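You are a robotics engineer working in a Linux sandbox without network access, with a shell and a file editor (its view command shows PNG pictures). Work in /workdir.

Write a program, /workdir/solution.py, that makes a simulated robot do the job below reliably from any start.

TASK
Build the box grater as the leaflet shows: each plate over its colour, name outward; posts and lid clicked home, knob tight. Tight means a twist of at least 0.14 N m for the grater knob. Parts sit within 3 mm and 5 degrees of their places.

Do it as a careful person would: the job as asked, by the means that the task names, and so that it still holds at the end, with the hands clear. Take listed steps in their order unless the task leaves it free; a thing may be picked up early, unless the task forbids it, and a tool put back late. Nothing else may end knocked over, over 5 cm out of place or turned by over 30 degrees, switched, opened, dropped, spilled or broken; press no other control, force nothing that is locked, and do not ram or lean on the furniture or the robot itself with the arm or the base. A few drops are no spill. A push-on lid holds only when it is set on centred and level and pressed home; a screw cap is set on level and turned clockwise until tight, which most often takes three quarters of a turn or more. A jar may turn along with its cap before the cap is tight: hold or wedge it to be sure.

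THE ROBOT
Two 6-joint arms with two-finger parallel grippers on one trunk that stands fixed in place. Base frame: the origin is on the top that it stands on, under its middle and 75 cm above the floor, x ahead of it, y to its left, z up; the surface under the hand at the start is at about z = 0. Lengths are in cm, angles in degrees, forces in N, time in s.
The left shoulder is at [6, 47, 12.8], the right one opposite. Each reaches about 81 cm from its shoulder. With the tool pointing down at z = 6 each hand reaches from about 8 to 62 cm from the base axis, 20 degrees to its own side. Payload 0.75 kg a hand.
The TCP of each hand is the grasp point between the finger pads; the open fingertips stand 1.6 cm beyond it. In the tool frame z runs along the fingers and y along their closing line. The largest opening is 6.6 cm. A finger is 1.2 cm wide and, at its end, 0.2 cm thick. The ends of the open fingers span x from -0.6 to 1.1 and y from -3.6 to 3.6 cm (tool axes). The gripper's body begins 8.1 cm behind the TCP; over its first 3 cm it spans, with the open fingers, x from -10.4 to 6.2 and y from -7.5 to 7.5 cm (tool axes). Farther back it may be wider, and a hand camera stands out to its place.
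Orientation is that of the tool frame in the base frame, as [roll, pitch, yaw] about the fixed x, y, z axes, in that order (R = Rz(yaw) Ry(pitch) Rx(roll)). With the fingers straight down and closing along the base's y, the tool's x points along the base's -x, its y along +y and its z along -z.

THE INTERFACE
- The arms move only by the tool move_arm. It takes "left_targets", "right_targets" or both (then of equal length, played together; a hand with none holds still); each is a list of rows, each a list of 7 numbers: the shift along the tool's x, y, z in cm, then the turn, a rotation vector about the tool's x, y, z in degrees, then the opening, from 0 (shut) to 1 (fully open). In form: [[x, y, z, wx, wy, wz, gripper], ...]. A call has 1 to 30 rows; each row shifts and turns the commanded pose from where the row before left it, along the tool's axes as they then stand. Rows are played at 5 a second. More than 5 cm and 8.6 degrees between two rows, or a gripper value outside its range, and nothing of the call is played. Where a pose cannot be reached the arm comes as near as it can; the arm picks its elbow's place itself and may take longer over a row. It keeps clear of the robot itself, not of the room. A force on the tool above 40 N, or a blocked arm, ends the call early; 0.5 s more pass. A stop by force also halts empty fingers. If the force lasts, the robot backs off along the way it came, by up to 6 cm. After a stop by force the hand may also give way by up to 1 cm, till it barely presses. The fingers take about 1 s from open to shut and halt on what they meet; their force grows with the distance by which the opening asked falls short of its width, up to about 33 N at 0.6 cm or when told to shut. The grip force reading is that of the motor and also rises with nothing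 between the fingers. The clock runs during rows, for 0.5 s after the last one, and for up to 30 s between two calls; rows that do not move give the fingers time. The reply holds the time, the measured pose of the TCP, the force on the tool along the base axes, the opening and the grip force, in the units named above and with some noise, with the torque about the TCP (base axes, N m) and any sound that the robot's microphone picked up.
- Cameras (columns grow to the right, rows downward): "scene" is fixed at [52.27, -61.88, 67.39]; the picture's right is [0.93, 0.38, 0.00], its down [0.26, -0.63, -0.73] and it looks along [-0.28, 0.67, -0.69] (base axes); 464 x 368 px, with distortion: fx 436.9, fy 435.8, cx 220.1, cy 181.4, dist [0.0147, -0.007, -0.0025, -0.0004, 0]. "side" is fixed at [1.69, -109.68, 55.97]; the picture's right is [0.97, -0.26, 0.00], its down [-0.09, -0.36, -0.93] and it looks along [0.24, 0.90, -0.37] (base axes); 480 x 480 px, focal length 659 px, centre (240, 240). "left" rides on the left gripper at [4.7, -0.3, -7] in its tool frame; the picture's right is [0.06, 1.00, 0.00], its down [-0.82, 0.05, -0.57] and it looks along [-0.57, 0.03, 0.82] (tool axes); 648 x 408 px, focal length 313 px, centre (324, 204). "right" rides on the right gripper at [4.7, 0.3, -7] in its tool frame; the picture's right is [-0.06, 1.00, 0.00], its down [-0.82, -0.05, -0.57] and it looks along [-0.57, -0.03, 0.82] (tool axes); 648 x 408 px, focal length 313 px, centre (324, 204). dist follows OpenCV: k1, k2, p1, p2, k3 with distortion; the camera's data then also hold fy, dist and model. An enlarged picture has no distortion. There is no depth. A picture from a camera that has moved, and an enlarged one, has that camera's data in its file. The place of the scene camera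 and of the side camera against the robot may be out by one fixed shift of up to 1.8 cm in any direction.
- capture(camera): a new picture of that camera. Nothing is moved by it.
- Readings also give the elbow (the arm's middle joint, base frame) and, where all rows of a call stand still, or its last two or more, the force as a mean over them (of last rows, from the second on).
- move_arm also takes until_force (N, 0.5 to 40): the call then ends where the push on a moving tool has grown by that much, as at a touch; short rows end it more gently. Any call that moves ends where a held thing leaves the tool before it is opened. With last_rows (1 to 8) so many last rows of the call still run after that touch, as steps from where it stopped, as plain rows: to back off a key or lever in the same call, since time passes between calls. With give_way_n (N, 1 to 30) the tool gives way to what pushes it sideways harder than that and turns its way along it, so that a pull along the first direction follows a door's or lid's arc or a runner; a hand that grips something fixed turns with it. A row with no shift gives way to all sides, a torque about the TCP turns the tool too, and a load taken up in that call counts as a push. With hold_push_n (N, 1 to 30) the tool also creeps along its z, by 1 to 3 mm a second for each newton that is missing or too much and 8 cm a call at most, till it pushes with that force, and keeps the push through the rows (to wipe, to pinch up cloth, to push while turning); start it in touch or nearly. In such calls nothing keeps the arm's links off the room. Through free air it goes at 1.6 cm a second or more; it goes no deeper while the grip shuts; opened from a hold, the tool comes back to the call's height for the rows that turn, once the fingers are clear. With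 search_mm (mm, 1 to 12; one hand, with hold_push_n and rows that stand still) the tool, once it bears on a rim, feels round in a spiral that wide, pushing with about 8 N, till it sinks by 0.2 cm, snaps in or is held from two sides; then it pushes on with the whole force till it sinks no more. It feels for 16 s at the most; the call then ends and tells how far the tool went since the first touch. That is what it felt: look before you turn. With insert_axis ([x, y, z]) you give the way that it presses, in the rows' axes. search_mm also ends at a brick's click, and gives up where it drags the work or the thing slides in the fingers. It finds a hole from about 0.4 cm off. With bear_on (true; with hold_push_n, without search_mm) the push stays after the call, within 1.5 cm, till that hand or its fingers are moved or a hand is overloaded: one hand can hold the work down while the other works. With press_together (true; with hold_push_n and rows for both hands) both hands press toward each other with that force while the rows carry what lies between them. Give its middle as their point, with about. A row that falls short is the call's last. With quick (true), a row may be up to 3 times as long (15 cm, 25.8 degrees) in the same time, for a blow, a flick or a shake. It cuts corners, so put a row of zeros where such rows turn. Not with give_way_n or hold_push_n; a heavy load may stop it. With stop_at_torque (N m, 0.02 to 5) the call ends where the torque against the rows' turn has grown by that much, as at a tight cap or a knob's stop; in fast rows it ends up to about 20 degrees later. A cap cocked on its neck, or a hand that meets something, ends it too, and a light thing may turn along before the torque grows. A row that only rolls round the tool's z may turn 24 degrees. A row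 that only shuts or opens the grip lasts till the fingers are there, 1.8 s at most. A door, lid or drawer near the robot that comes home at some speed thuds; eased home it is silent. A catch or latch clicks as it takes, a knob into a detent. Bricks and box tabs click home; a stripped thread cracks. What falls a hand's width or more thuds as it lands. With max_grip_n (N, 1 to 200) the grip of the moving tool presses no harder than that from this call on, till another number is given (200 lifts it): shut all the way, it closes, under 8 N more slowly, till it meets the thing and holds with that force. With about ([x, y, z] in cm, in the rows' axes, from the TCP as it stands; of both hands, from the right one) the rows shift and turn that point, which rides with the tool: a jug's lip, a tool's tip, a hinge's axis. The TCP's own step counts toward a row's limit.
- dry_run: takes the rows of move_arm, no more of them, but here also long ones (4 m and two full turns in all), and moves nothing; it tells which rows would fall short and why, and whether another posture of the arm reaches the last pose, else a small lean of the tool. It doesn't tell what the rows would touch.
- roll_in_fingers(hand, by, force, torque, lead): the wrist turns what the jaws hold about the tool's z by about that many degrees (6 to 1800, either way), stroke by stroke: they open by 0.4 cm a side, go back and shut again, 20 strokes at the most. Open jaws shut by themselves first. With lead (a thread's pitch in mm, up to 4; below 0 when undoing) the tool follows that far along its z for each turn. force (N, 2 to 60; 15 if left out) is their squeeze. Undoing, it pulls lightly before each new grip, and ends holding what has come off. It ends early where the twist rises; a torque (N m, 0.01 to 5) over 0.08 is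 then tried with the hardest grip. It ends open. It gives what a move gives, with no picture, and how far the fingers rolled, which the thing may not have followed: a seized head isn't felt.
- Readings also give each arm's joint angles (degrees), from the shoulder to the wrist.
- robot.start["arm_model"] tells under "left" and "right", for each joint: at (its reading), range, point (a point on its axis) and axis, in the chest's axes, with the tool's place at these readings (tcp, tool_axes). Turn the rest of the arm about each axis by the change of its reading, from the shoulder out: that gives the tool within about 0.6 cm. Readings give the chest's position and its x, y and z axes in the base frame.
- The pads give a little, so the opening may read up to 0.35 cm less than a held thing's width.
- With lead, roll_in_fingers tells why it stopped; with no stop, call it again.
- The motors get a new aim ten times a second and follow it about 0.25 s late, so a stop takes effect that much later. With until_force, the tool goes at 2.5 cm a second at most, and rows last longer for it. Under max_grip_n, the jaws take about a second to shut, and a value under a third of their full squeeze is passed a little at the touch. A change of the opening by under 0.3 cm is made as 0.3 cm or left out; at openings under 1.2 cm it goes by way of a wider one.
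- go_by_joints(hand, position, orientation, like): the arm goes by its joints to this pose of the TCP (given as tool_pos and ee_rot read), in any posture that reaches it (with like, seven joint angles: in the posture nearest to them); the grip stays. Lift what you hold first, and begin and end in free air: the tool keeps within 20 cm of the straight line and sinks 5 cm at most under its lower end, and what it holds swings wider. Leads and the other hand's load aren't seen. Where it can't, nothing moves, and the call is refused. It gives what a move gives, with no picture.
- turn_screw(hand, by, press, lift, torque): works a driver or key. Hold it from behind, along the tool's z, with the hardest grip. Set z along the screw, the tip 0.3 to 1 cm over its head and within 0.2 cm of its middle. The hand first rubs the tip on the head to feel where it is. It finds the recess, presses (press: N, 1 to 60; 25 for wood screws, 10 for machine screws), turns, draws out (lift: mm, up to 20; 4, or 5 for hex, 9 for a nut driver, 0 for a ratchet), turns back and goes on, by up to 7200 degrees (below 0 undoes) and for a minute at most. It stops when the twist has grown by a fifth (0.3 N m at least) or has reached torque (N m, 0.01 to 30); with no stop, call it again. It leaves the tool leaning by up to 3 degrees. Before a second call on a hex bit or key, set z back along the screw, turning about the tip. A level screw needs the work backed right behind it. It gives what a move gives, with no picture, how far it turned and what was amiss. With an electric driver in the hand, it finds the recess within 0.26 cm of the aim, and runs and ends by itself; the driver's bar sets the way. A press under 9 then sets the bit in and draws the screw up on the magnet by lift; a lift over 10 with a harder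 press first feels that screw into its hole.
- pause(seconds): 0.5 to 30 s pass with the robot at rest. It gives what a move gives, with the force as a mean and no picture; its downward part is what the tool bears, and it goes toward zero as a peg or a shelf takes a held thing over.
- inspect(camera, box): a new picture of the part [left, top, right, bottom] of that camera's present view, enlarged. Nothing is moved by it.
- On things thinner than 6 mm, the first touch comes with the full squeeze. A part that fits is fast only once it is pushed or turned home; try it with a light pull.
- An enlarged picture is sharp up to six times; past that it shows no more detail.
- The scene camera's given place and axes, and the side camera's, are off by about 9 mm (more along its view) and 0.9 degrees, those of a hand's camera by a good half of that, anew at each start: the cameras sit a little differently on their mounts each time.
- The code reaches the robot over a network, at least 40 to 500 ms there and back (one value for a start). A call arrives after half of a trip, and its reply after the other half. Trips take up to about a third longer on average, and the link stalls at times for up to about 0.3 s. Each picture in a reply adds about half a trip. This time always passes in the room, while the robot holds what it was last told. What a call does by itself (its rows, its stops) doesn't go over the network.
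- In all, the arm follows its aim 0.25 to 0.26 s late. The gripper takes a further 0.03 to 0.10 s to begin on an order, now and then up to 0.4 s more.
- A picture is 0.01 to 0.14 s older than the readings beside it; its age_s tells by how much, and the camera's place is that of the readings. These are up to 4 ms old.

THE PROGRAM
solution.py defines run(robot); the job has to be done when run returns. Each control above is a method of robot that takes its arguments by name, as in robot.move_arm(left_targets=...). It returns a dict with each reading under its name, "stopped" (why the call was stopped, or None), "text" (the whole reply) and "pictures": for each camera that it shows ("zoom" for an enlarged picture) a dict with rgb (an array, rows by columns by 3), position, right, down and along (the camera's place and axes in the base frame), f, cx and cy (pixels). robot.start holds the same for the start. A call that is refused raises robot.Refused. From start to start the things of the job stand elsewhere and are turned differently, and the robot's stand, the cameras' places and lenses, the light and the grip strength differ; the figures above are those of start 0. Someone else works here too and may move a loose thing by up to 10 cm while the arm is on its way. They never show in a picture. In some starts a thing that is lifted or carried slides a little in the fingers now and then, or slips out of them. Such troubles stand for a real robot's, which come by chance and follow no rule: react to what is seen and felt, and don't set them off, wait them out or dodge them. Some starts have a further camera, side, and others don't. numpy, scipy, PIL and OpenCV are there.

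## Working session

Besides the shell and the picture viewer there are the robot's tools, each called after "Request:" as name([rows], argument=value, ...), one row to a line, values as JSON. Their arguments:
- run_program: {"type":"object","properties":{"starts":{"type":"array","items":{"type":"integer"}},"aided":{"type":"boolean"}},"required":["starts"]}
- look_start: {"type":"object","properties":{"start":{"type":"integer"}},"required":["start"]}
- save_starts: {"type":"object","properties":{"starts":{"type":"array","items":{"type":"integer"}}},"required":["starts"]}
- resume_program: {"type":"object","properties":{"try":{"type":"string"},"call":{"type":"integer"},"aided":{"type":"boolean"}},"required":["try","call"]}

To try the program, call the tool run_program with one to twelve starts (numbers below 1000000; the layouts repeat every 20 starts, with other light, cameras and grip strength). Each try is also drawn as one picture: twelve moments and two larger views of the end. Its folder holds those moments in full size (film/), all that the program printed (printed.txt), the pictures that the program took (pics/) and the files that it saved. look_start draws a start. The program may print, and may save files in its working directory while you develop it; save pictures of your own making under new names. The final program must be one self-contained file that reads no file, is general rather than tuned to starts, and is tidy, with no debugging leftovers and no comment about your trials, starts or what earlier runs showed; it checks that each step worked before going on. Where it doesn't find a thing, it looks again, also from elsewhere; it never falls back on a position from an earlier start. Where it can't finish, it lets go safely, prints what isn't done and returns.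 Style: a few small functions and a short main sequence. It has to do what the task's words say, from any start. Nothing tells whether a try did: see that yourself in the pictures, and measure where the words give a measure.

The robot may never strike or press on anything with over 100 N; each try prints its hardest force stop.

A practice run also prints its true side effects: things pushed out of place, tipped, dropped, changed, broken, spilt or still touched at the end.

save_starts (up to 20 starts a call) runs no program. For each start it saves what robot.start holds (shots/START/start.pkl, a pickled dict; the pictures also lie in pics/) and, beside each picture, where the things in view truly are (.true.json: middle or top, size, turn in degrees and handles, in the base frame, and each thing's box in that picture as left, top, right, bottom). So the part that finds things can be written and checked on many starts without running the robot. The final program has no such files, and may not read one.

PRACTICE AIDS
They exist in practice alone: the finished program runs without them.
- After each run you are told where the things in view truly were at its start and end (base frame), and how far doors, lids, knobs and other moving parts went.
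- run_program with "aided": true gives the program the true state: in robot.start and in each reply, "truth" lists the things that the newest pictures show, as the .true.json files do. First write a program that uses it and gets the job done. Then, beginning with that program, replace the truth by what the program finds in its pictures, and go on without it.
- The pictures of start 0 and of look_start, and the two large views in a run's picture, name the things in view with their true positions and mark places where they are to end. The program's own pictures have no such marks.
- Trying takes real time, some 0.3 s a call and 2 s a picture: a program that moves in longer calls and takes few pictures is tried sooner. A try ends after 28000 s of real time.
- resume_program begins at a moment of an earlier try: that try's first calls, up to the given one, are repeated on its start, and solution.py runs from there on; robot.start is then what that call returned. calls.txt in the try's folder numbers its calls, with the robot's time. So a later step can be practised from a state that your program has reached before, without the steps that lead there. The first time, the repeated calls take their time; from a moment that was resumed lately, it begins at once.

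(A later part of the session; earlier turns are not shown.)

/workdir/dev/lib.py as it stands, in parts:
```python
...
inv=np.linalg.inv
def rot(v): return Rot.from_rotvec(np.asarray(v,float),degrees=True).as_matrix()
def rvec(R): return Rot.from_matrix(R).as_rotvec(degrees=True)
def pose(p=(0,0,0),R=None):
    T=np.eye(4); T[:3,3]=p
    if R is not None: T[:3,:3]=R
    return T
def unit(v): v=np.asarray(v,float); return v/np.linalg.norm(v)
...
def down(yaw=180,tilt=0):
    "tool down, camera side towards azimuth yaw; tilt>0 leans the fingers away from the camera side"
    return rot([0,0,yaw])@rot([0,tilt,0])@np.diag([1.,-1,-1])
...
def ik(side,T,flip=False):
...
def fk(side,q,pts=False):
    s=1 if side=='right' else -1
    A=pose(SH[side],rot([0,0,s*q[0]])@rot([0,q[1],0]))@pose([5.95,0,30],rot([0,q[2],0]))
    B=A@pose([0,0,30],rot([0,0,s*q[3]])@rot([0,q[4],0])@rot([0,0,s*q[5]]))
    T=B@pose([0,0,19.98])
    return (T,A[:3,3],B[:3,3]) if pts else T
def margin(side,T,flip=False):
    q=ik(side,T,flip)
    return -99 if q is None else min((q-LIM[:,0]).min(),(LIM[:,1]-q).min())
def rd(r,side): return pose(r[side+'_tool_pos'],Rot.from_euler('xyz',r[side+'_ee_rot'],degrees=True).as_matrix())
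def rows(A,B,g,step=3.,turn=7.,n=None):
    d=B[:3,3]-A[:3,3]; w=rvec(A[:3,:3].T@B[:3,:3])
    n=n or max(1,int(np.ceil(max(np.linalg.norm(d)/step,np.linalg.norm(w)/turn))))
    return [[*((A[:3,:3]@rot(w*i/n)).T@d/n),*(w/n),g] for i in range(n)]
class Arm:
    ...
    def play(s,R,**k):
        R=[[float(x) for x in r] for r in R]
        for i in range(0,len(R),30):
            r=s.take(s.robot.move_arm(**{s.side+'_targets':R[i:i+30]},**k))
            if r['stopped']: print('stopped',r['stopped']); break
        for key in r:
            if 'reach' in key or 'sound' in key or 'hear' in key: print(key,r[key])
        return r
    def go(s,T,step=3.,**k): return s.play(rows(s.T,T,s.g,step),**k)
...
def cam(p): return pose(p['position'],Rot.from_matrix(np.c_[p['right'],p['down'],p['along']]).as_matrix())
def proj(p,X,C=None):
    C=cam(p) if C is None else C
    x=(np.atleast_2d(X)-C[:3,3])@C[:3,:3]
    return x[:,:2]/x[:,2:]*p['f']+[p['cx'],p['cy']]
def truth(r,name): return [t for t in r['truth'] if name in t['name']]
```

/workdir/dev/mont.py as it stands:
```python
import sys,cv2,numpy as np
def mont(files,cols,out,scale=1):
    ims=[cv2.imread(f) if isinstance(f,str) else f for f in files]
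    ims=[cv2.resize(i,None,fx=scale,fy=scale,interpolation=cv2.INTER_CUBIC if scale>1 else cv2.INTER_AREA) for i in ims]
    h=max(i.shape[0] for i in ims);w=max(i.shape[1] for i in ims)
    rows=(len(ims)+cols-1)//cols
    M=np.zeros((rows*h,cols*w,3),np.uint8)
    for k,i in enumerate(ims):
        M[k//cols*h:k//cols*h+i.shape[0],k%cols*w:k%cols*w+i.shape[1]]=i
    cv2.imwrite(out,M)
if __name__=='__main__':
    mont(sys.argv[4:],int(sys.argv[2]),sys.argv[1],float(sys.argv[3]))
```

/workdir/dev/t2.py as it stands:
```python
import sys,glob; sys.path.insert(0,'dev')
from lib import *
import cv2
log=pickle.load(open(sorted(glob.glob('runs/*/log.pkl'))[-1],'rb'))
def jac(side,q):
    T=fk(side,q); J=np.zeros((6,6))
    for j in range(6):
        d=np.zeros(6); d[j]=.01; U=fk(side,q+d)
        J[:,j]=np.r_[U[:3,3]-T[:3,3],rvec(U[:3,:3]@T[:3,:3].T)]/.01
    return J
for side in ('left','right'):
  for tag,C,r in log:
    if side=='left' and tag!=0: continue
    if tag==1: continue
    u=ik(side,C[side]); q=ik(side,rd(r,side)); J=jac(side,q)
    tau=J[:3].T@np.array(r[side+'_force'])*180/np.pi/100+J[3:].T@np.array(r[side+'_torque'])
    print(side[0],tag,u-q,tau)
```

```bash
cd /workdir; python3 dev/t2.py
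```

```text
l 0 [ 0.28 -1.05  1.59  0.18 -1.57  0.69] [-0.03 -0.59 -2.16 -0.08 -1.22 -0.06]
l 0 [ 0.49 -0.77  1.74  0.08 -1.62  0.88] [-0.08 -0.64 -1.56 -0.14 -0.87 -0.09]
l 0 [ 0.36 -0.55  1.89 -0.   -1.83  0.73] [-0.35 -0.82 -1.1  -0.19 -0.41 -0.04]
l 0 [ 0.33 -0.31  1.69  0.22 -1.62  0.72] [-0.41 -0.71 -1.4  -0.22 -0.63 -0.06]
l 0 [ 0.57 -0.34  1.92  0.01 -1.99  0.86] [-0.03 -0.78 -0.79 -0.05 -0.17 -0.07]
l 0 [ 0.25 -0.08  1.47  0.25 -1.62  0.57] [ 0.02 -0.64 -1.04 -0.08 -0.31 -0.07]
l 0 [ 0.46 -0.3   1.75  0.01 -1.99  0.79] [-0.4  -0.62 -0.74 -0.29 -0.2  -0.08]
l 0 [ 0.38 -0.08  1.61  0.29 -1.75  0.75] [-0.21 -1.01 -1.25 -0.13 -0.27 -0.1 ]
l 0 [ 0.13 -0.38  1.38  0.04 -1.97  0.5 ] [-0.16 -0.59 -0.38 -0.07  0.16 -0.01]
l 0 [-0.   -0.67  1.21 -0.25 -2.18  0.36] [0.22 0.67 1.91 0.13 0.94 0.06]
l 0 [-0.25 -0.91  1.01  0.02 -2.01  0.12] [0.02 0.9  1.32 0.13 0.43 0.1 ]
l 0 [-0.09 -1.17  0.98 -0.19 -2.13  0.26] [0.37 1.03 1.95 0.27 0.86 0.09]
l 0 [-0.28 -1.36  1.15 -0.01 -2.07  0.06] [-0.06  1.11  1.52  0.05  0.43  0.09]
l 0 [-0.04 -1.56  1.06 -0.23 -2.18  0.29] [-0.17  1.24  1.09 -0.02  0.08  0.07]
l 0 [-0.22 -1.46  1.09 -0.05 -1.91  0.2 ] [ 0.1   1.24  0.73  0.15 -0.15  0.08]
l 0 [-0.02 -1.59  1.22 -0.25 -2.03  0.38] [0.04 1.66 1.37 0.09 0.02 0.09]
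l 0 [-0.19 -1.61  1.21 -0.18 -2.15  0.23] [0.54 1.55 1.5  0.44 0.17 0.08]
l 0 [-0.17 -1.67  1.37 -0.07 -2.13  0.27] [ 0.62  1.09  0.32  0.29 -0.35  0.08]
l 0 [-0.2  -1.81  1.54 -0.01 -2.31  0.25] [-0.14  1.16  1.26 -0.01  0.25  0.08]
l 0 [-0.01 -1.78  1.44 -0.24 -2.35  0.45] [0.24 1.2  1.19 0.12 0.12 0.04]
l 0 [-0.19 -1.61  1.26 -0.19 -1.98  0.3 ] [ 0.08  1.15  0.72  0.11 -0.1   0.07]
l 0 [-0.19 -1.61  1.13 -0.16 -2.14  0.34] [0.05 1.57 1.2  0.08 0.07 0.05]
l 0 [ 0.03 -1.33  1.41  0.17 -1.88  0.56] [ 0.18  0.69  0.12  0.1  -0.26  0.01]
l 0 [ 0.32 -1.14  1.78 -0.05 -1.91  0.91] [ 0.03 -0.13 -0.99 -0.07 -0.67  0.02]
l 0 [ 0.38 -0.82  1.92  0.23 -1.99  0.98] [-0.28 -0.44 -0.52 -0.16 -0.18 -0.08]
l 0 [ 0.41 -0.63  1.9   0.14 -1.79  0.97] [ 0.06 -0.69 -1.54 -0.09 -0.7  -0.08]
l 0 [ 0.49 -0.34  1.93 -0.03 -1.8   1.01] [-0.33 -1.2  -1.5  -0.29 -0.42 -0.09]
l 0 [ 0.26 -0.38  1.88  0.21 -1.96  0.78] [-0.75 -0.44 -0.46 -0.42 -0.14 -0.09]
l 0 [ 0.41 -0.24  1.82  0.04 -1.73  0.9 ] [-0.41 -1.37 -1.36 -0.32 -0.18 -0.09]
l 0 [ 0.17 -0.35  1.84  0.34 -1.82  0.67] [-0.4  -0.51 -0.18 -0.24  0.17 -0.09]
l 0 [ 0.34 -0.32  1.67  0.14 -1.86  0.83] [-0.15 -0.4   0.08 -0.1   0.19 -0.07]
l 0 [ 0.36 -0.36  1.85  0.04 -1.98  0.84] [-0.37 -0.98 -0.57 -0.25  0.1  -0.09]
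l 0 [ 0.2  -0.33  1.83  0.3  -1.82  0.71] [-0.43 -0.82 -0.79 -0.25 -0.02 -0.08]
l 0 [ 0.32 -0.45  2.05  0.08 -2.09  0.72] [-0.01 -1.05 -0.89 -0.09  0.   -0.06]
l 0 [-0.08 -1.77  1.49 -0.22 -2.26  0.34] [0.24 1.21 1.22 0.25 0.27 0.06]
l 0 [ 0.38 -0.37  2.08  0.06 -1.98  0.88] [-0.31 -1.15 -1.21 -0.26 -0.26 -0.07]
l 0 [ 0.08 -1.79  1.58 -0.39 -2.45  0.39] [0.24 1.65 1.39 0.25 0.12 0.05]
l 0 [-0.3  -1.72  1.23  0.05 -2.13  0.14] [0.19 1.51 1.2  0.21 0.1  0.08]
l 0 [ 0.34 -0.59  2.23  0.1  -1.94  1.  ] [ 0.22 -0.97 -1.11  0.02 -0.31 -0.1 ]
r still [ 0.   -0.78  1.04  0.02 -1.4   0.21] [-0.2   0.04 -0.53 -0.08 -0.36 -0.02]
r up [ 0.   -0.39  0.48  0.02 -1.23  0.21] [-0.28  0.69  2.54 -0.14  1.52 -0.05]
r move [ 0.02 -0.1   0.67 -0.05 -1.35  0.42] [-0.31 -0.43  0.38 -0.11  0.61 -0.07]
r 0 [ 0.12 -0.27  0.95  0.17 -1.35  0.32] [ 0.05 -0.65  0.27  0.02  0.5  -0.09]
r 0 [ 0.37 -0.14  1.08  0.01 -1.15  0.44] [-0.22 -0.86 -1.06 -0.18 -0.3  -0.07]
r 0 [ 0.23 -0.3   1.21  0.22 -1.37  0.21] [-0.03 -0.89 -1.32 -0.07 -0.52 -0.04]
r 0 [ 0.37 -0.1   0.97  0.17 -1.03  0.34] [-0.43 -0.75 -1.1  -0.24 -0.34  0.  ]
r 0 [ 0.22 -0.35  1.17  0.23 -1.35  0.51] [-0.15 -0.55 -0.42 -0.11  0.06 -0.04]
r 0 [ 0.33 -0.19  1.02  0.07 -1.11  0.41] [-0.   -0.89 -0.44  0.02  0.15 -0.08]
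r 0 [ 0.38 -0.31  1.2   0.2  -1.32  0.39] [-0.04 -0.09  0.12 -0.1   0.1  -0.07]
r 0 [ 0.32 -0.46  1.06  0.07 -1.36  0.27] [-0.13 -0.1   0.91 -0.05  0.67 -0.02]
r 0 [ 0.06 -0.64  0.74 -0.13 -1.33 -0.01] [ 0.17 -0.29  0.15  0.1   0.34  0.05]
r 0 [-0.15 -0.86  0.46 -0.26 -1.39 -0.11] [0.53 1.38 1.74 0.31 0.54 0.05]
r 0 [-0.33 -1.16  0.64 -0.05 -1.6  -0.19] [0.24 1.57 1.93 0.19 0.58 0.04]
r 0 [-0.29 -1.35  0.86  0.02 -1.72  0.14] [ 0.12  0.86  0.57  0.03 -0.01  0.1 ]
r 0 [-0.27 -1.46  0.71 -0.2  -1.35  0.23] [ 0.16  0.97 -0.31  0.1  -0.72 -0.02]
r 0 [-0.46 -1.53  0.53  0.04 -1.51 -0.03] [ 0.47  1.23  0.92  0.26  0.03 -0.02]
r 0 [-0.26 -1.64  0.64 -0.14 -1.63  0.26] [-0.03  1.15  0.9   0.03 -0.02  0.06]
r 0 [-0.32 -1.67  1.01 -0.04 -1.48  0.2 ] [-0.06  0.79 -0.77 -0.06 -1.02  0.08]
r 0 [-0.42 -1.56  0.85  0.12 -1.39  0.02] [ 0.25  0.05 -0.93  0.17 -0.69  0.05]
r 0 [-0.28 -1.42  0.84 -0.14 -1.4   0.16] [ 0.31  0.59 -0.62  0.15 -0.77  0.05]
r 0 [-0.33 -1.65  0.87 -0.01 -1.79  0.15] [-0.02  2.01  1.67  0.06  0.23  0.04]
r 0 [-0.21 -1.84  1.02 -0.18 -1.93  0.38] [0.45 1.31 0.99 0.21 0.05 0.06]
r 0 [-0.47 -1.61  0.68  0.07 -1.57  0.07] [ 0.28  1.37  0.74  0.16 -0.22 -0.07]
r 0 [-0.21 -1.83  0.8  -0.12 -1.81 -0.16] [0.36 1.43 1.14 0.16 0.14 0.07]
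r 0 [ 0.04 -1.47  1.11  0.14 -1.58  0.11] [-0.37  0.69  0.2  -0.18 -0.29 -0.04]
r 0 [ 0.32 -1.28  1.46  0.12 -1.83  0.36] [-0.41 -0.11 -0.48 -0.2  -0.39 -0.05]
r 0 [ 0.33 -1.02  1.52  0.29 -1.47  0.45] [-0.37 -0.58 -1.96 -0.27 -1.17 -0.02]
r 0 [ 0.31 -0.78  1.6   0.22 -1.79  0.39] [-0.09 -0.47 -0.13 -0.06  0.09 -0.06]
r 0 [ 0.36 -0.48  1.59  0.09 -1.49  0.5 ] [-0.   -0.99 -1.09 -0.04 -0.36  0.01]
r 0 [ 0.32 -0.36  1.33 -0.04 -1.25  0.41] [-0.45 -0.84 -1.07 -0.25 -0.32 -0.01]
r 0 [ 0.51 -0.35  1.45  0.08 -1.47  0.5 ] [-0.47 -1.14 -0.74 -0.28  0.02 -0.06]
r 0 [ 0.32 -0.35  1.24  0.09 -1.54  0.49] [-0.23 -0.81 -0.8  -0.18 -0.11 -0.09]
r 0 [ 0.52 -0.17  1.1  -0.02 -1.2   0.48] [-0.52 -0.91 -1.06 -0.35 -0.26 -0.05]
r 0 [ 0.35 -0.4   1.32  0.16 -1.57  0.33] [-0.3  -0.93 -0.42 -0.17  0.17  0.06]
r 0 [ 0.4  -0.34  1.37  0.07 -1.17  0.36] [-0.6  -1.1  -1.1  -0.35 -0.25 -0.1 ]
r 0 [ 0.3  -0.37  1.45  0.31 -1.33  0.59] [-0.07 -1.07 -0.9  -0.08 -0.09 -0.08]
r 0 [-0.34 -1.86  1.01  0.03 -1.86  0.04] [-0.21  1.38  1.16  0.    0.23  0.06]
r 0 [ 0.09 -0.38  1.45  0.07 -1.34  0.36] [-0.36 -0.86 -0.94 -0.24 -0.27 -0.03]
r 0 [-0.12 -1.51  0.68  0.   -1.51  0.16] [-0.14  1.46  0.74 -0.02 -0.23  0.04]
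r 0 [-0.2  -1.88  1.02 -0.18 -1.99  0.26] [-0.07  1.06  0.95  0.01  0.24  0.09]
r 0 [ 0.34 -0.55  1.62  0.08 -1.5   0.41] [-0.16 -1.13 -1.12 -0.17 -0.22 -0.08]
r move [-0.08 -0.62  1.49  0.3  -1.74 -0.27] [ 0.06 -0.35 -1.61  0.21 -0.75  0.05]
r move [-0.17 -0.22  0.61  0.23 -1.52  0.11] [ 0.29  0.46  2.17 -0.42  0.94 -0.04]
r 2 [ 0.07  0.03  0.88  0.36 -1.24  0.15] [-0.18 -0.29 -0.56 -0.11 -0.04 -0.06]
r 2 [ 0.29  0.    1.08  0.24 -1.33  0.35] [-0.01 -0.08  0.08 -0.13  0.02 -0.07]
r 2 [ 0.57 -0.04  1.18  0.14 -1.42  0.38] [-0.09 -0.43 -0.08 -0.04  0.2  -0.08]
r 2 [ 0.46  0.18  1.09  0.37 -1.36  0.05] [-0.51 -0.4  -0.74 -0.23 -0.08 -0.08]
r 2 [ 0.49  0.18  1.14  0.33 -1.28  0.24] [-0.17 -0.41 -0.64 -0.   -0.17 -0.01]
r 2 [ 0.52  0.05  1.26  0.29 -1.36 -0.  ] [-0.21 -0.68 -1.08  0.1  -0.23  0.03]
r 2 [ 0.27  0.08  1.28  0.23 -1.31  0.02] [ 0.07 -0.79 -0.81  0.25  0.05 -0.08]
r 2 [ 0.61  0.19  1.12  0.21 -1.34  0.1 ] [-0.3  -0.8  -1.14  0.07 -0.19  0.09]
r 2 [ 0.24 -0.07  0.88  0.3  -1.28 -0.25] [ 0.03 -0.07 -0.09  0.06  0.02 -0.05]
r 2 [ 0.01 -0.33  0.63  0.03 -1.38 -0.39] [-0.    0.18 -0.02  0.1  -0.13  0.04]
r 2 [-0.03 -0.53  0.37  0.01 -1.5  -0.18] [ 0.33  0.71  0.65  0.17 -0.    0.05]
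r 2 [-0.15 -0.81  0.3  -0.07 -1.58 -0.17] [ 0.29  0.92  0.8   0.06 -0.16  0.07]
r 2 [-0.1  -0.56  0.17  0.   -1.45 -0.36] [ 0.21  1.17  1.   -0.03 -0.22  0.03]
r 2 [-0.16 -0.79  0.39 -0.12 -1.63 -0.23] [ 0.19  0.87  1.33 -0.1   0.17  0.08]
r 2 [-0.04 -0.61  0.26 -0.06 -1.39 -0.22] [ 0.41  0.83  0.76  0.13 -0.    0.04]
r 2 [-0.21 -0.79  0.35  0.3  -1.56 -0.39] [ 0.31  0.79  1.21 -0.02  0.2   0.03]
r 2 [-0.27 -0.77  0.34  0.31 -1.52 -0.24] [ 0.18  1.25  1.4  -0.06  0.12  0.1 ]
r 2 [-0.18 -0.95  0.55  0.22 -1.67 -0.52] [ 0.35  0.98  0.93  0.18 -0.18  0.13]
r 2 [-0.08 -0.67  0.29  0.18 -1.53 -0.11] [ 0.03  0.92  0.87 -0.13 -0.    0.04]
r 2 [-0.06 -0.86  0.51  0.06 -1.59 -0.07] [ 0.36  0.8   0.68  0.17 -0.06  0.03]
r 2 [ 0.03 -0.87  0.44 -0.11 -1.73 -0.3 ] [ 0.11  0.88  1.   -0.06  0.03  0.03]
r 2 [-0.19 -0.86  0.48  0.26 -1.79 -0.23] [0.27 0.93 1.05 0.02 0.02 0.03]
r 2 [ 0.13 -0.58  0.73  0.4  -1.52  0.06] [-0.05  0.35 -0.24 -0.03 -0.32  0.  ]
r 2 [ 0.33 -0.33  0.93  0.08 -1.46  0.3 ] [-0.31 -0.28 -0.94 -0.07 -0.41  0.01]
r 2 [ 0.62 -0.1   1.17  0.09 -1.46  0.56] [-0.05 -0.21 -0.7   0.03 -0.36 -0.08]
r 2 [ 0.39  0.09  1.17  0.39 -1.44  0.08] [-0.17 -0.92 -1.1   0.16 -0.06 -0.04]
r 2 [ 0.52  0.29  0.98  0.25 -1.18  0.03] [-0.41 -0.5  -0.77 -0.22 -0.03 -0.05]
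r 2 [ 0.49  0.15  1.08  0.3  -1.33  0.27] [-0.15 -0.92 -0.91  0.08 -0.03 -0.05]
r 2 [ 0.46  0.05  1.02  0.27 -1.48  0.26] [-0.2  -0.46 -0.22 -0.03  0.08 -0.03]
r 2 [ 0.72  0.29  1.04  0.2  -1.4   0.39] [-0.36 -0.68 -0.87 -0.15 -0.13 -0.07]
r 2 [ 0.39  0.27  1.06  0.36 -1.22  0.25] [-0.2  -0.64 -0.72 -0.02 -0.12 -0.1 ]
r 2 [ 0.65  0.21  1.11  0.18 -1.39  0.39] [-0.04 -0.87 -1.15  0.14 -0.21 -0.08]
r 2 [ 0.43  0.23  1.09  0.43 -1.36  0.  ] [-0.57 -0.66 -0.95 -0.14 -0.21  0.01]
r 2 [ 0.63  0.38  1.03  0.36 -1.15  0.25] [-0.33 -0.79 -0.78 -0.09  0.05 -0.04]
r 2 [-0.11 -0.86  0.44  0.01 -1.55 -0.07] [ 0.18  0.91  0.71  0.1  -0.08  0.08]
r 2 [ 0.6   0.5   0.92  0.28 -1.32  0.12] [-0.31 -0.49 -0.84 -0.07 -0.27 -0.03]
r 2 [-0.13 -0.58  0.29  0.06 -1.46 -0.13] [ 0.13  0.78  0.41  0.06 -0.21  0.04]
r 2 [-0.05 -0.91  0.45  0.05 -1.69 -0.15] [0.26 0.89 1.09 0.03 0.11 0.03]
r 2 [ 0.62  0.29  1.09  0.33 -1.3   0.16] [-0.19 -0.48 -0.66 -0.08 -0.15 -0.07]
```

```bash
cd /workdir; cat >> dev/lib.py <<'E'
def tpose(t,dy=0): return pose(t['centre'],rot([0,0,t['yaw']+dy]))
def mount(start,side): return inv(rd(start,side))@cam(start['pictures'][side])
def view(M,target,dist,yaw,tilt,row=90):
    "tool pose that shows target at the given picture row"
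    R=down(yaw,tilt); d=unit([0,(row-204)/313,1])*dist
    return pose(np.array(target)-R@(M[:3,:3]@d+M[:3,3]),R)
def jrows(side,A,B,g,flip=False):
    a,b=ik(side,A,flip),ik(side,B,flip)
    for n in range(1,200):
        P=[A]+[fk(side,a+(b-a)*i/n) for i in range(1,n)]+[B]
        R=[rows(P[i],P[i+1],g,n=1)[0] for i in range(n)]
        if max(np.linalg.norm(r[:3]) for r in R)<4 and max(np.linalg.norm(r[3:6]) for r in R)<8: return R
def zoom(robot,arm,M,X,half):
    C=arm.T@M; x=(np.array(X)-C[:3,3])@C[:3,:3]; u=x[:2]/x[2]*313+[324,204]; h=half/x[2]*313
    b=[max(0,u[0]-h*1.588),max(0,u[1]-h),min(648,u[0]+h*1.588),min(408,u[1]+h)]
    return robot.inspect(camera=arm.side,box=[int(v) for v in b])['pictures']['zoom']
E
cat > solution.py <<'E'
import sys; sys.path.insert(0,'/workdir/dev')
from lib import *
def run(robot):
    L=Arm(robot,'left'); R=Arm(robot,'right'); S=robot.start
    M={s:mount(S,s) for s in ('left','right')}; print(M)
    base=np.array(truth(S,'base')[0]['centre'])+[0,0,1.5]
    posts=sorted([np.array(t['centre']) for t in truth(S,'post')],key=lambda c:c[1])
    lid=np.array(truth(S,'lid')[0]['centre']); knob=np.array(truth(S,'knob')[0]['centre'])
    med=np.array(truth(S,'medium')[0]['centre'])
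    log=[]
    def shot(A,tag,X,dist,yaw,tilt,zooms,row=90):
        T=view(M[A.side],X,dist,yaw,tilt,row); m=margin(A.side,T)
        print(tag,T[:3,3],ik(A.side,T),m)
        if m<0: return
        up=lambda T: T if T[2,3]>23 else pose([T[0,3],T[1,3],23],T[:3,:3])
        if A.T[2,3]<22.5: A.go(up(A.T))
        A.play(jrows(A.side,A.T,up(T),1)); A.go(T)
        ps=[robot.capture(camera=A.side)['pictures'][A.side]]+[zoom(robot,A,M[A.side],np.array(X)+d,h) for d,h in zooms]
        log.append((tag,A.side,A.q,A.T,ps))
    shot(L,'post',posts[3]+[0,0,8],15,180,0,[(0,2.5)])
    shot(L,'post',posts[2]+[0,0,0],26,180,35,[([0,0,7],3),([0,0,-6],3)],row=130)
    shot(L,'lid',lid,24,180,0,[(0,8),(0,3)])
    shot(L,'lid',lid,25,100,35,[(0,7),(0,3)])
    shot(L,'knob',knob,20,180,0,[(0,3.5)])
    shot(L,'knob',knob,22,180,40,[(0,3.5)])
    L.go(pose([25,30,26],down(180)))
    shot(R,'base',base,26,180,0,[(0,9),([4.5,-4.5,0],2.5)],row=110)
    shot(R,'base',base,28,270,20,[(0,9),([-4.5,-4.5,0],2.5)],row=110)
    shot(R,'base',base,28,220,25,[(0,9)],row=110)
    shot(R,'plate',med+[0,0,6.5],16,180,0,[(0,4),([0,3.5,0],1.5)])
    shot(R,'plate',med+[0,0,1],24,180,45,[(0,7),([0,3,4.5],2.5)],row=130)
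    shot(R,'plate',med+[0,0,1],24,270,30,[(0,7),([0,-3.5,5],2.5)],row=130)
    shot(R,'plate',med+[18,0,1],24,300,20,[(0,7)],row=130)
    pickle.dump(log,open('log.pkl','wb'))
E
```

```text
(no output)
```

Request:
run_program(starts=[4], aided=true)

```text
start 4: the program ran to its end; ended at 65 s after 72 calls; force stops 0; side effects: none; picture: runs/005_start4/film.png
truly, at the start (base frame, cm): grater base middle [31.8, -5.8, 1.5], turned -88.0 degrees; coarse grating plate middle [37.9, -26.2, 7.3], turned -93.0 degrees; medium grating plate middle [25.9, -25.6, 7.3], turned -93.0 degrees; fine grating plate middle [43.9, -26.4, 7.3], turned -93.0 degrees; zest grating plate middle [31.9, -25.9, 7.3], turned -93.0 degrees; grooved post middle [42.7, 22.3, 8.8], turned -89.0 degrees; grooved post middle [42.7, 17.3, 8.8], turned -89.0 degrees; grooved post middle [42.8, 12.3, 8.8], turned -89.0 degrees; grooved post middle [42.8, 7.3, 8.8], turned -89.0 degrees; grater lid middle [29.3, 10.6, 3.0], turned -89.0 degrees; grater knob middle [40.4, 34.8, 1.9], turned 104.0 degrees; grater plate board middle [35.0, -30.0, 1.4], turned -93.0 degrees; grater frame board middle [34.3, 14.7, 1.4], turned -89.0 degrees; grater leaflet middle [61.7, -10.6, 13.3], turned -92.0 degrees
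truly, at the end (base frame, cm): grater base middle [31.8, -5.8, 1.5], turned -88.0 degrees; coarse grating plate middle [37.9, -26.2, 7.3], turned -93.0 degrees; medium grating plate middle [25.9, -25.6, 7.3], turned -93.0 degrees; fine grating plate middle [43.9, -26.4, 7.3], turned -93.0 degrees; zest grating plate middle [31.9, -25.9, 7.3], turned -93.0 degrees; grooved post middle [42.7, 22.3, 8.8], turned -89.0 degrees; grooved post middle [42.7, 17.3, 8.8], turned -89.0 degrees; grooved post middle [42.8, 12.3, 8.8], turned -89.0 degrees; grooved post middle [42.8, 7.3, 8.8], turned -89.0 degrees; grater lid middle [29.3, 10.6, 3.0], turned -89.0 degrees; grater knob middle [40.4, 34.8, 1.9], turned 104.0 degrees; grater plate board middle [35.0, -30.0, 1.4], turned -93.0 degrees; grater leaflet middle [61.7, -10.6, 13.3], turned -92.0 degrees; grater frame board middle [34.3, 14.7, 1.4], turned -89.0 degrees
{'left': array([[ 0.06, -0.82, -0.57,  4.7 ],
       [ 1.  ,  0.05,  0.03, -0.32],
       [ 0.  , -0.57,  0.82, -7.  ],
       [ 0.  ,  0.  ,  0.  ,  1.  ]]), 'right': array([[-0.06, -0.82, -0.57,  4.65],
       [ 1.  , -0.05, -0.04,  0.36],
       [ 0.  , -0.57,  0.82, -7.01],
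       [ 0.  ,  0.  ,  0.  ,  1.  ]])}
post [43.51 22.4  24.28] [33.26 18.74 61.73  0.   99.52 33.26] 26.475275073136203
post [28.84 17.06 20.02] [ 69.2   -5.92 109.15 -35.53  67.31  80.52] 58.69140179488798
lid [27.78 10.56 19.17] [59.13 12.88 80.1  -0.   87.01 59.13] 38.98907203631694
lid [27.29 21.71 16.02] [ 35.97 -19.07 129.99  32.83  47.34 -61.99] 48.013975048925374
knob [39.92 34.82 14.21] [ 19.75   2.43 103.69   0.    73.88  19.75] 52.1221182613904
knob [30.48 34.79 12.17] [ 46.37 -29.21 147.93 -45.41  40.79  76.31] 30.069217227395853
base [28.29 -5.64 20.67] [61.68 22.76 62.5   0.   94.75 61.68] 31.252801839521013
base [ 31.6  -16.38  19.97] [ 42.9   -1.36  99.38  15.59  68.79 -51.08] 57.206618033693815
base [ 22.46 -13.37  18.98] [ 70.49 -10.11 112.21 -14.83  56.9   36.31] 65.78761051342738
plate [ 26.41 -25.69  22.24] [ 46.24 -12.1  104.32   0.    87.78  46.24] 38.22194081925721
plate [ 12.11 -25.39  16.12] [110.36 -18.84 134.24 -41.69  85.35 121.82] 40.65330869060915
right hand out of reach, approached as far as the arm can row 5 (row 5: the arm would meet the robot's body; short by 1.1 cm and 4.0 degrees)
right hand out of reach, approached as far as the arm can row 1 (row 1: the arm would meet the robot's body; short by 1.7 cm and 6.0 degrees)
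plate [ 25.69 -36.9   19.42] [  0.33 -30.07 129.7   30.37  81.5  -94.57] 44.500472599146505
plate [ 48.32 -33.66  21.21] [   9.21   21.13   66.3    18.91   99.41 -108.79] 26.589889772883325
```

```bash
cd /workdir; d=$(ls -d runs/* | tail -1); cat $d/printed.txt; ls $d/pics/*zoom.png | xargs -n1 basename | tr '\n' ' '
```

```text
{'left': array([[ 0.06, -0.82, -0.57,  4.7 ],
       [ 1.  ,  0.05,  0.03, -0.32],
       [ 0.  , -0.57,  0.82, -7.  ],
       [ 0.  ,  0.  ,  0.  ,  1.  ]]), 'right': array([[-0.06, -0.82, -0.57,  4.65],
       [ 1.  , -0.05, -0.04,  0.36],
       [ 0.  , -0.57,  0.82, -7.01],
       [ 0.  ,  0.  ,  0.  ,  1.  ]])}
post [43.51 22.4  24.28] [33.26 18.74 61.73  0.   99.52 33.26] 26.475275073136203
post [28.84 17.06 20.02] [ 69.2   -5.92 109.15 -35.53  67.31  80.52] 58.69140179488798
lid [27.78 10.56 19.17] [59.13 12.88 80.1  -0.   87.01 59.13] 38.98907203631694
lid [27.29 21.71 16.02] [ 35.97 -19.07 129.99  32.83  47.34 -61.99] 48.013975048925374
knob [39.92 34.82 14.21] [ 19.75   2.43 103.69   0.    73.88  19.75] 52.1221182613904
knob [30.48 34.79 12.17] [ 46.37 -29.21 147.93 -45.41  40.79  76.31] 30.069217227395853
base [28.29 -5.64 20.67] [61.68 22.76 62.5   0.   94.75 61.68] 31.252801839521013
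base [ 31.6  -16.38  19.97] [ 42.9   -1.36  99.38  15.59  68.79 -51.08] 57.206618033693815
base [ 22.46 -13.37  18.98] [ 70.49 -10.11 112.21 -14.83  56.9   36.31] 65.78761051342738
plate [ 26.41 -25.69  22.24] [ 46.24 -12.1  104.32   0.    87.78  46.24] 38.22194081925721
plate [ 12.11 -25.39  16.12] [110.36 -18.84 134.24 -41.69  85.35 121.82] 40.65330869060915
right hand out of reach, approached as far as the arm can row 5 (row 5: the arm would meet the robot's body; short by 1.1 cm and 4.0 degrees)
right hand out of reach, approached as far as the arm can row 1 (row 1: the arm would meet the robot's body; short by 1.7 cm and 6.0 degrees)
plate [ 25.69 -36.9   19.42] [  0.33 -30.07 129.7   30.37  81.5  -94.57] 44.500472599146505
plate [ 48.32 -33.66  21.21] [   9.21   21.13   66.3    18.91   99.41 -108.79] 26.589889772883325
005_zoom.png 010_zoom.png 011_zoom.png 017_zoom.png 018_zoom.png 024_zoom.png 025_zoom.png 031_zoom.png 037_zoom.png 044_zoom.png 045_zoom.png 051_zoom.png 052_zoom.png 058_zoom.png 063_zoom.png 064_zoom.png 069_zoom.png 070_zoom.png 076_zoom.png 077_zoom.png 083_zoom.png 
```

```bash
cd /workdir; d=runs/005_start4/pics; python3 dev/mont.py dev/m1.png 3 1 $d/{005,010,011,018,025,037,045,052,044}_zoom.png;python3 dev/mont.py dev/m2.png 3 1 $d/{063,064,069,076,077,083}_zoom.png
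```

```text
(no output)
```

View /workdir/dev/m1.png

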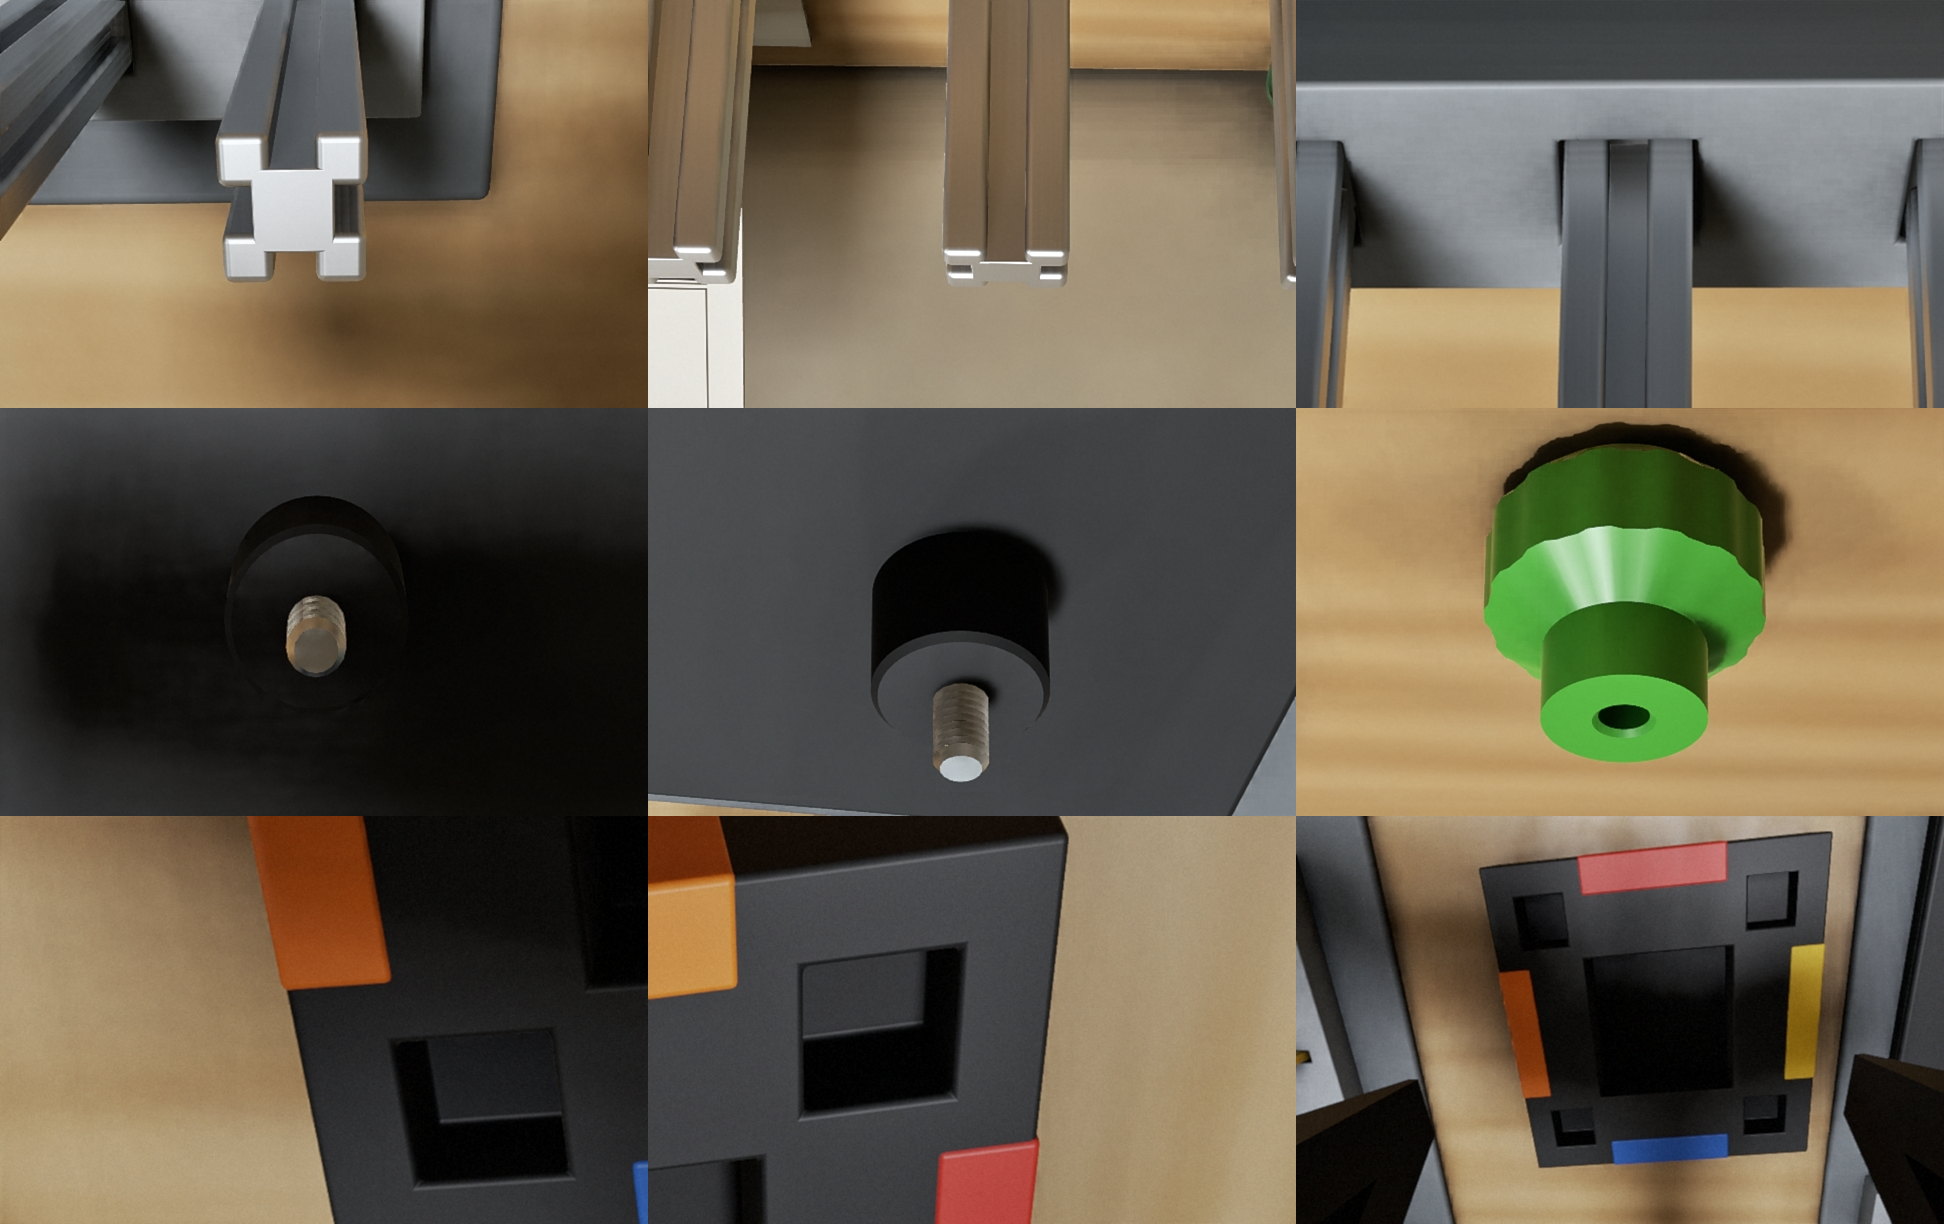

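View /workdir/dev/m2.png

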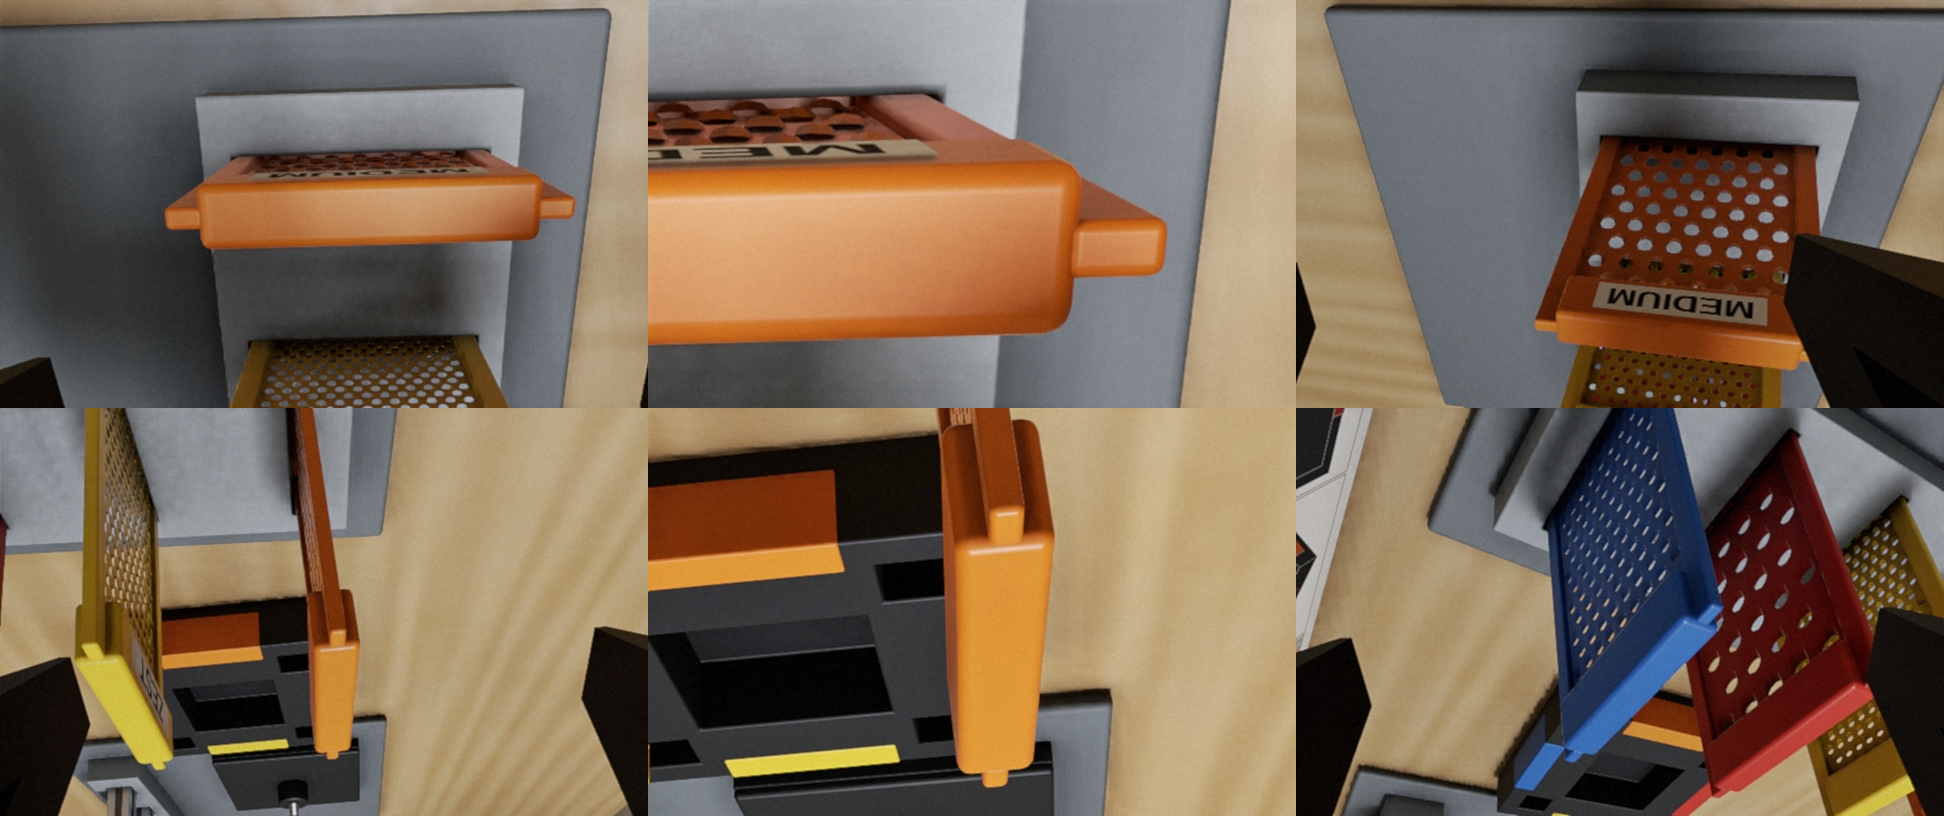

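```bash
cd /workdir; cat > dev/meas.py <<'E'
import sys; sys.path.insert(0,'dev')
from lib import *
import cv2
from scipy.optimize import least_squares
from scipy.ndimage import map_coordinates
def rect(cx,cy,hx,hy,z): 
    c=[(cx-hx,cy-hy,z),(cx+hx,cy-hy,z),(cx+hx,cy+hy,z),(cx-hx,cy+hy,z)]; return [(c[i],c[(i+1)%4]) for i in range(4)]
def measure(p,C,segs,R,n=6):
    img=np.sqrt(cv2.GaussianBlur(p['rgb'].astype(np.float32),(0,0),.7)); out=[]
    for k,(a,b) in enumerate(segs):
        a,b=proj(p,[a,b],C); t=unit(b-a); nn=np.array([-t[1],t[0]])
        for i in range(n):
            f=.1+.8*(i+np.linspace(0,1,9))/n; s=np.arange(-R,R+.1,.5)
            P=a+f[:,None,None]*(b-a)+s[None,:,None]*nn
            if P.min()<1 or P[...,0].max()>646 or P[...,1].max()>406: continue
            v=np.stack([map_coordinates(img[...,c],[P[...,1]-.5,P[...,0]-.5],order=1).mean(0) for c in range(3)],-1)
            g=np.linalg.norm(v[2:]-v[:-2],axis=1); j=g[1:-1].argmax()+1
            if g[j]<.25 or g[j]<max(g[j-1],g[j+1]): continue
            d=s[j+1]+.5*.5*(g[j-1]-g[j+1])/(g[j-1]-2*g[j]+g[j+1])
            out.append((k,*(a+f.mean()*(b-a)+d*nn)))
    return np.array(out)
def resid(p,C,segs,m):
    S=np.array(segs,float); a=proj(p,S[:,0],C)[m[:,0].astype(int)]; b=proj(p,S[:,1],C)[m[:,0].astype(int)]
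    t=(b-a)/np.linalg.norm(b-a,axis=1)[:,None]; d=m[:,1:]-a; return t[:,0]*d[:,1]-t[:,1]*d[:,0]
def draw(p,C,segs,col=(255,0,255)):
    im=np.ascontiguousarray(p['rgb'][...,::-1])
    for a,b in segs:
        a,b=(proj(p,[a,b],C)-.5)*16; cv2.line(im,tuple(a.astype(int)),tuple(b.astype(int)),col,1,cv2.LINE_AA,4)
    return im
E
cat > dev/t3.py <<'E'
import sys; sys.path.insert(0,'dev')
from meas import *
from mont import mont
log=pickle.load(open('runs/005_start4/log.pkl','rb'))
B=pose([31.8,-5.8,3],rot([0,0,2]))
def segs(d):
    H,sl,sw,pc,ph,rc,zs=d; S=rect(0,0,H,H,0)+rect(0,0,rc,rc,0)
    for k in range(4):
        R=rot([0,0,90*k])
        S+=[(R@a,R@b) for a,b in np.array(rect(pc,pc,ph,ph,0)+[rect(H-sw/2,0,sw/2,sl,zs)[i] for i in (0,2,3)])]
    return S
d=np.array([6.6,2.8,1.3,4.5,1,3,0.]); V=[l for l in log if l[0]=='base']; Cs=[]
for l in V:
    p=l[4][1]; C=inv(B)@cam(p); hsv=cv2.cvtColor(p['rgb'],cv2.COLOR_RGB2HSV).astype(int); pts=[]
    X=np.array([[5.95,0,0],[0,5.95,0],[-5.95,0,0],[0,-5.95,0]])
    for x,h,smin in zip(X,(108,27,178,12),(120,150,90,190)):
        m=(np.abs((hsv[...,0]-h+90)%180-90)<6)&(hsv[...,1]>smin)&(hsv[...,2]>130)
        n,lab,st,ce=cv2.connectedComponentsWithStats(m.astype(np.uint8)); u=proj(p,x,C)[0]
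        pts.append(min((c for c,s in zip(ce[1:],st[1:]) if s[4]>200),key=lambda c:np.linalg.norm(c-u)))
    r=least_squares(lambda x:np.r_[(proj(p,X,pose(x[:3],rot(x[3:]))@C)-pts).ravel(),x[3:]*.3],np.zeros(6)); Cs.append(pose(r.x[:3],rot(r.x[3:]))@C)
for R in (8,6,4,3,3):
    ms=[[measure(p,C,segs(d),R*p['f']/l[4][1]['f']) for p in l[4][1:]] for l,C in zip(V,Cs)]
    def f(x):
        dd=np.r_[6.6,x[:6]]
        return np.concatenate([resid(p,pose(y[:3],rot(y[3:]))@C,segs(dd),m)*l[4][1]['f']/p['f'] for l,C,mm,y in zip(V,Cs,ms,x[6:].reshape(-1,6)) for p,m in zip(l[4][1:],mm)])
    r=least_squares(f,np.r_[d[1:],np.zeros(18)],loss='cauchy',f_scale=R/8); d[1:]=r.x[:6]
    Cs=[pose(y[:3],rot(y[3:]))@C for C,y in zip(Cs,r.x[6:].reshape(-1,6))]; print(d.round(3).tolist(),np.median(abs(r.fun)))
M=inv(V[0][3])@cam(V[0][4][0])
for l,C in zip(V,Cs):
    T=B@C@inv(M); print(l[2],T[:3,3]-l[3][:3,3],rvec(T[:3,:3]@l[3][:3,:3].T),rvec(l[3][:3,:3].T@T[:3,:3]))
mont([draw(l[4][1],C,segs(d)) for l,C in zip(V,Cs)]+[draw(V[1][4][2],Cs[1],segs(d))],2,'dev/m1.png')
E
python3 dev/t3.py
```

```text
[6.6, 2.805, 1.298, 4.503, 0.933, 3.027, 0.073] 0.4991732811204006
[6.6, 2.8, 1.289, 4.51, 0.943, 3.03, 0.083] 0.34455521943352974
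[6.6, 2.802, 1.285, 4.51, 0.94, 3.028, 0.08] 0.2715800209578516
[6.6, 2.803, 1.283, 4.51, 0.939, 3.027, 0.078] 0.2486473373968323
[6.6, 2.803, 1.283, 4.51, 0.939, 3.027, 0.078] 0.24456457180857216
[61.9 23.6 61.  -0.1 95.1 61.6] [-3.63 -7.84 -6.84] [ 27.14 -16.49  -2.3 ] [-27.07 -16.59   2.39]
[ 42.9  -1.4  99.4  15.3  68.8 -51.3] [ 0.28 -0.15 -0.33] [0.12 4.35 0.34] [-4.21 -0.13  1.17]
[ 70.6 -11.  112.1 -15.4  57.2  36.7] [ 1.12 -1.2  -0.89] [-2.32  3.23 -1.65] [0.47 3.96 1.61]
```

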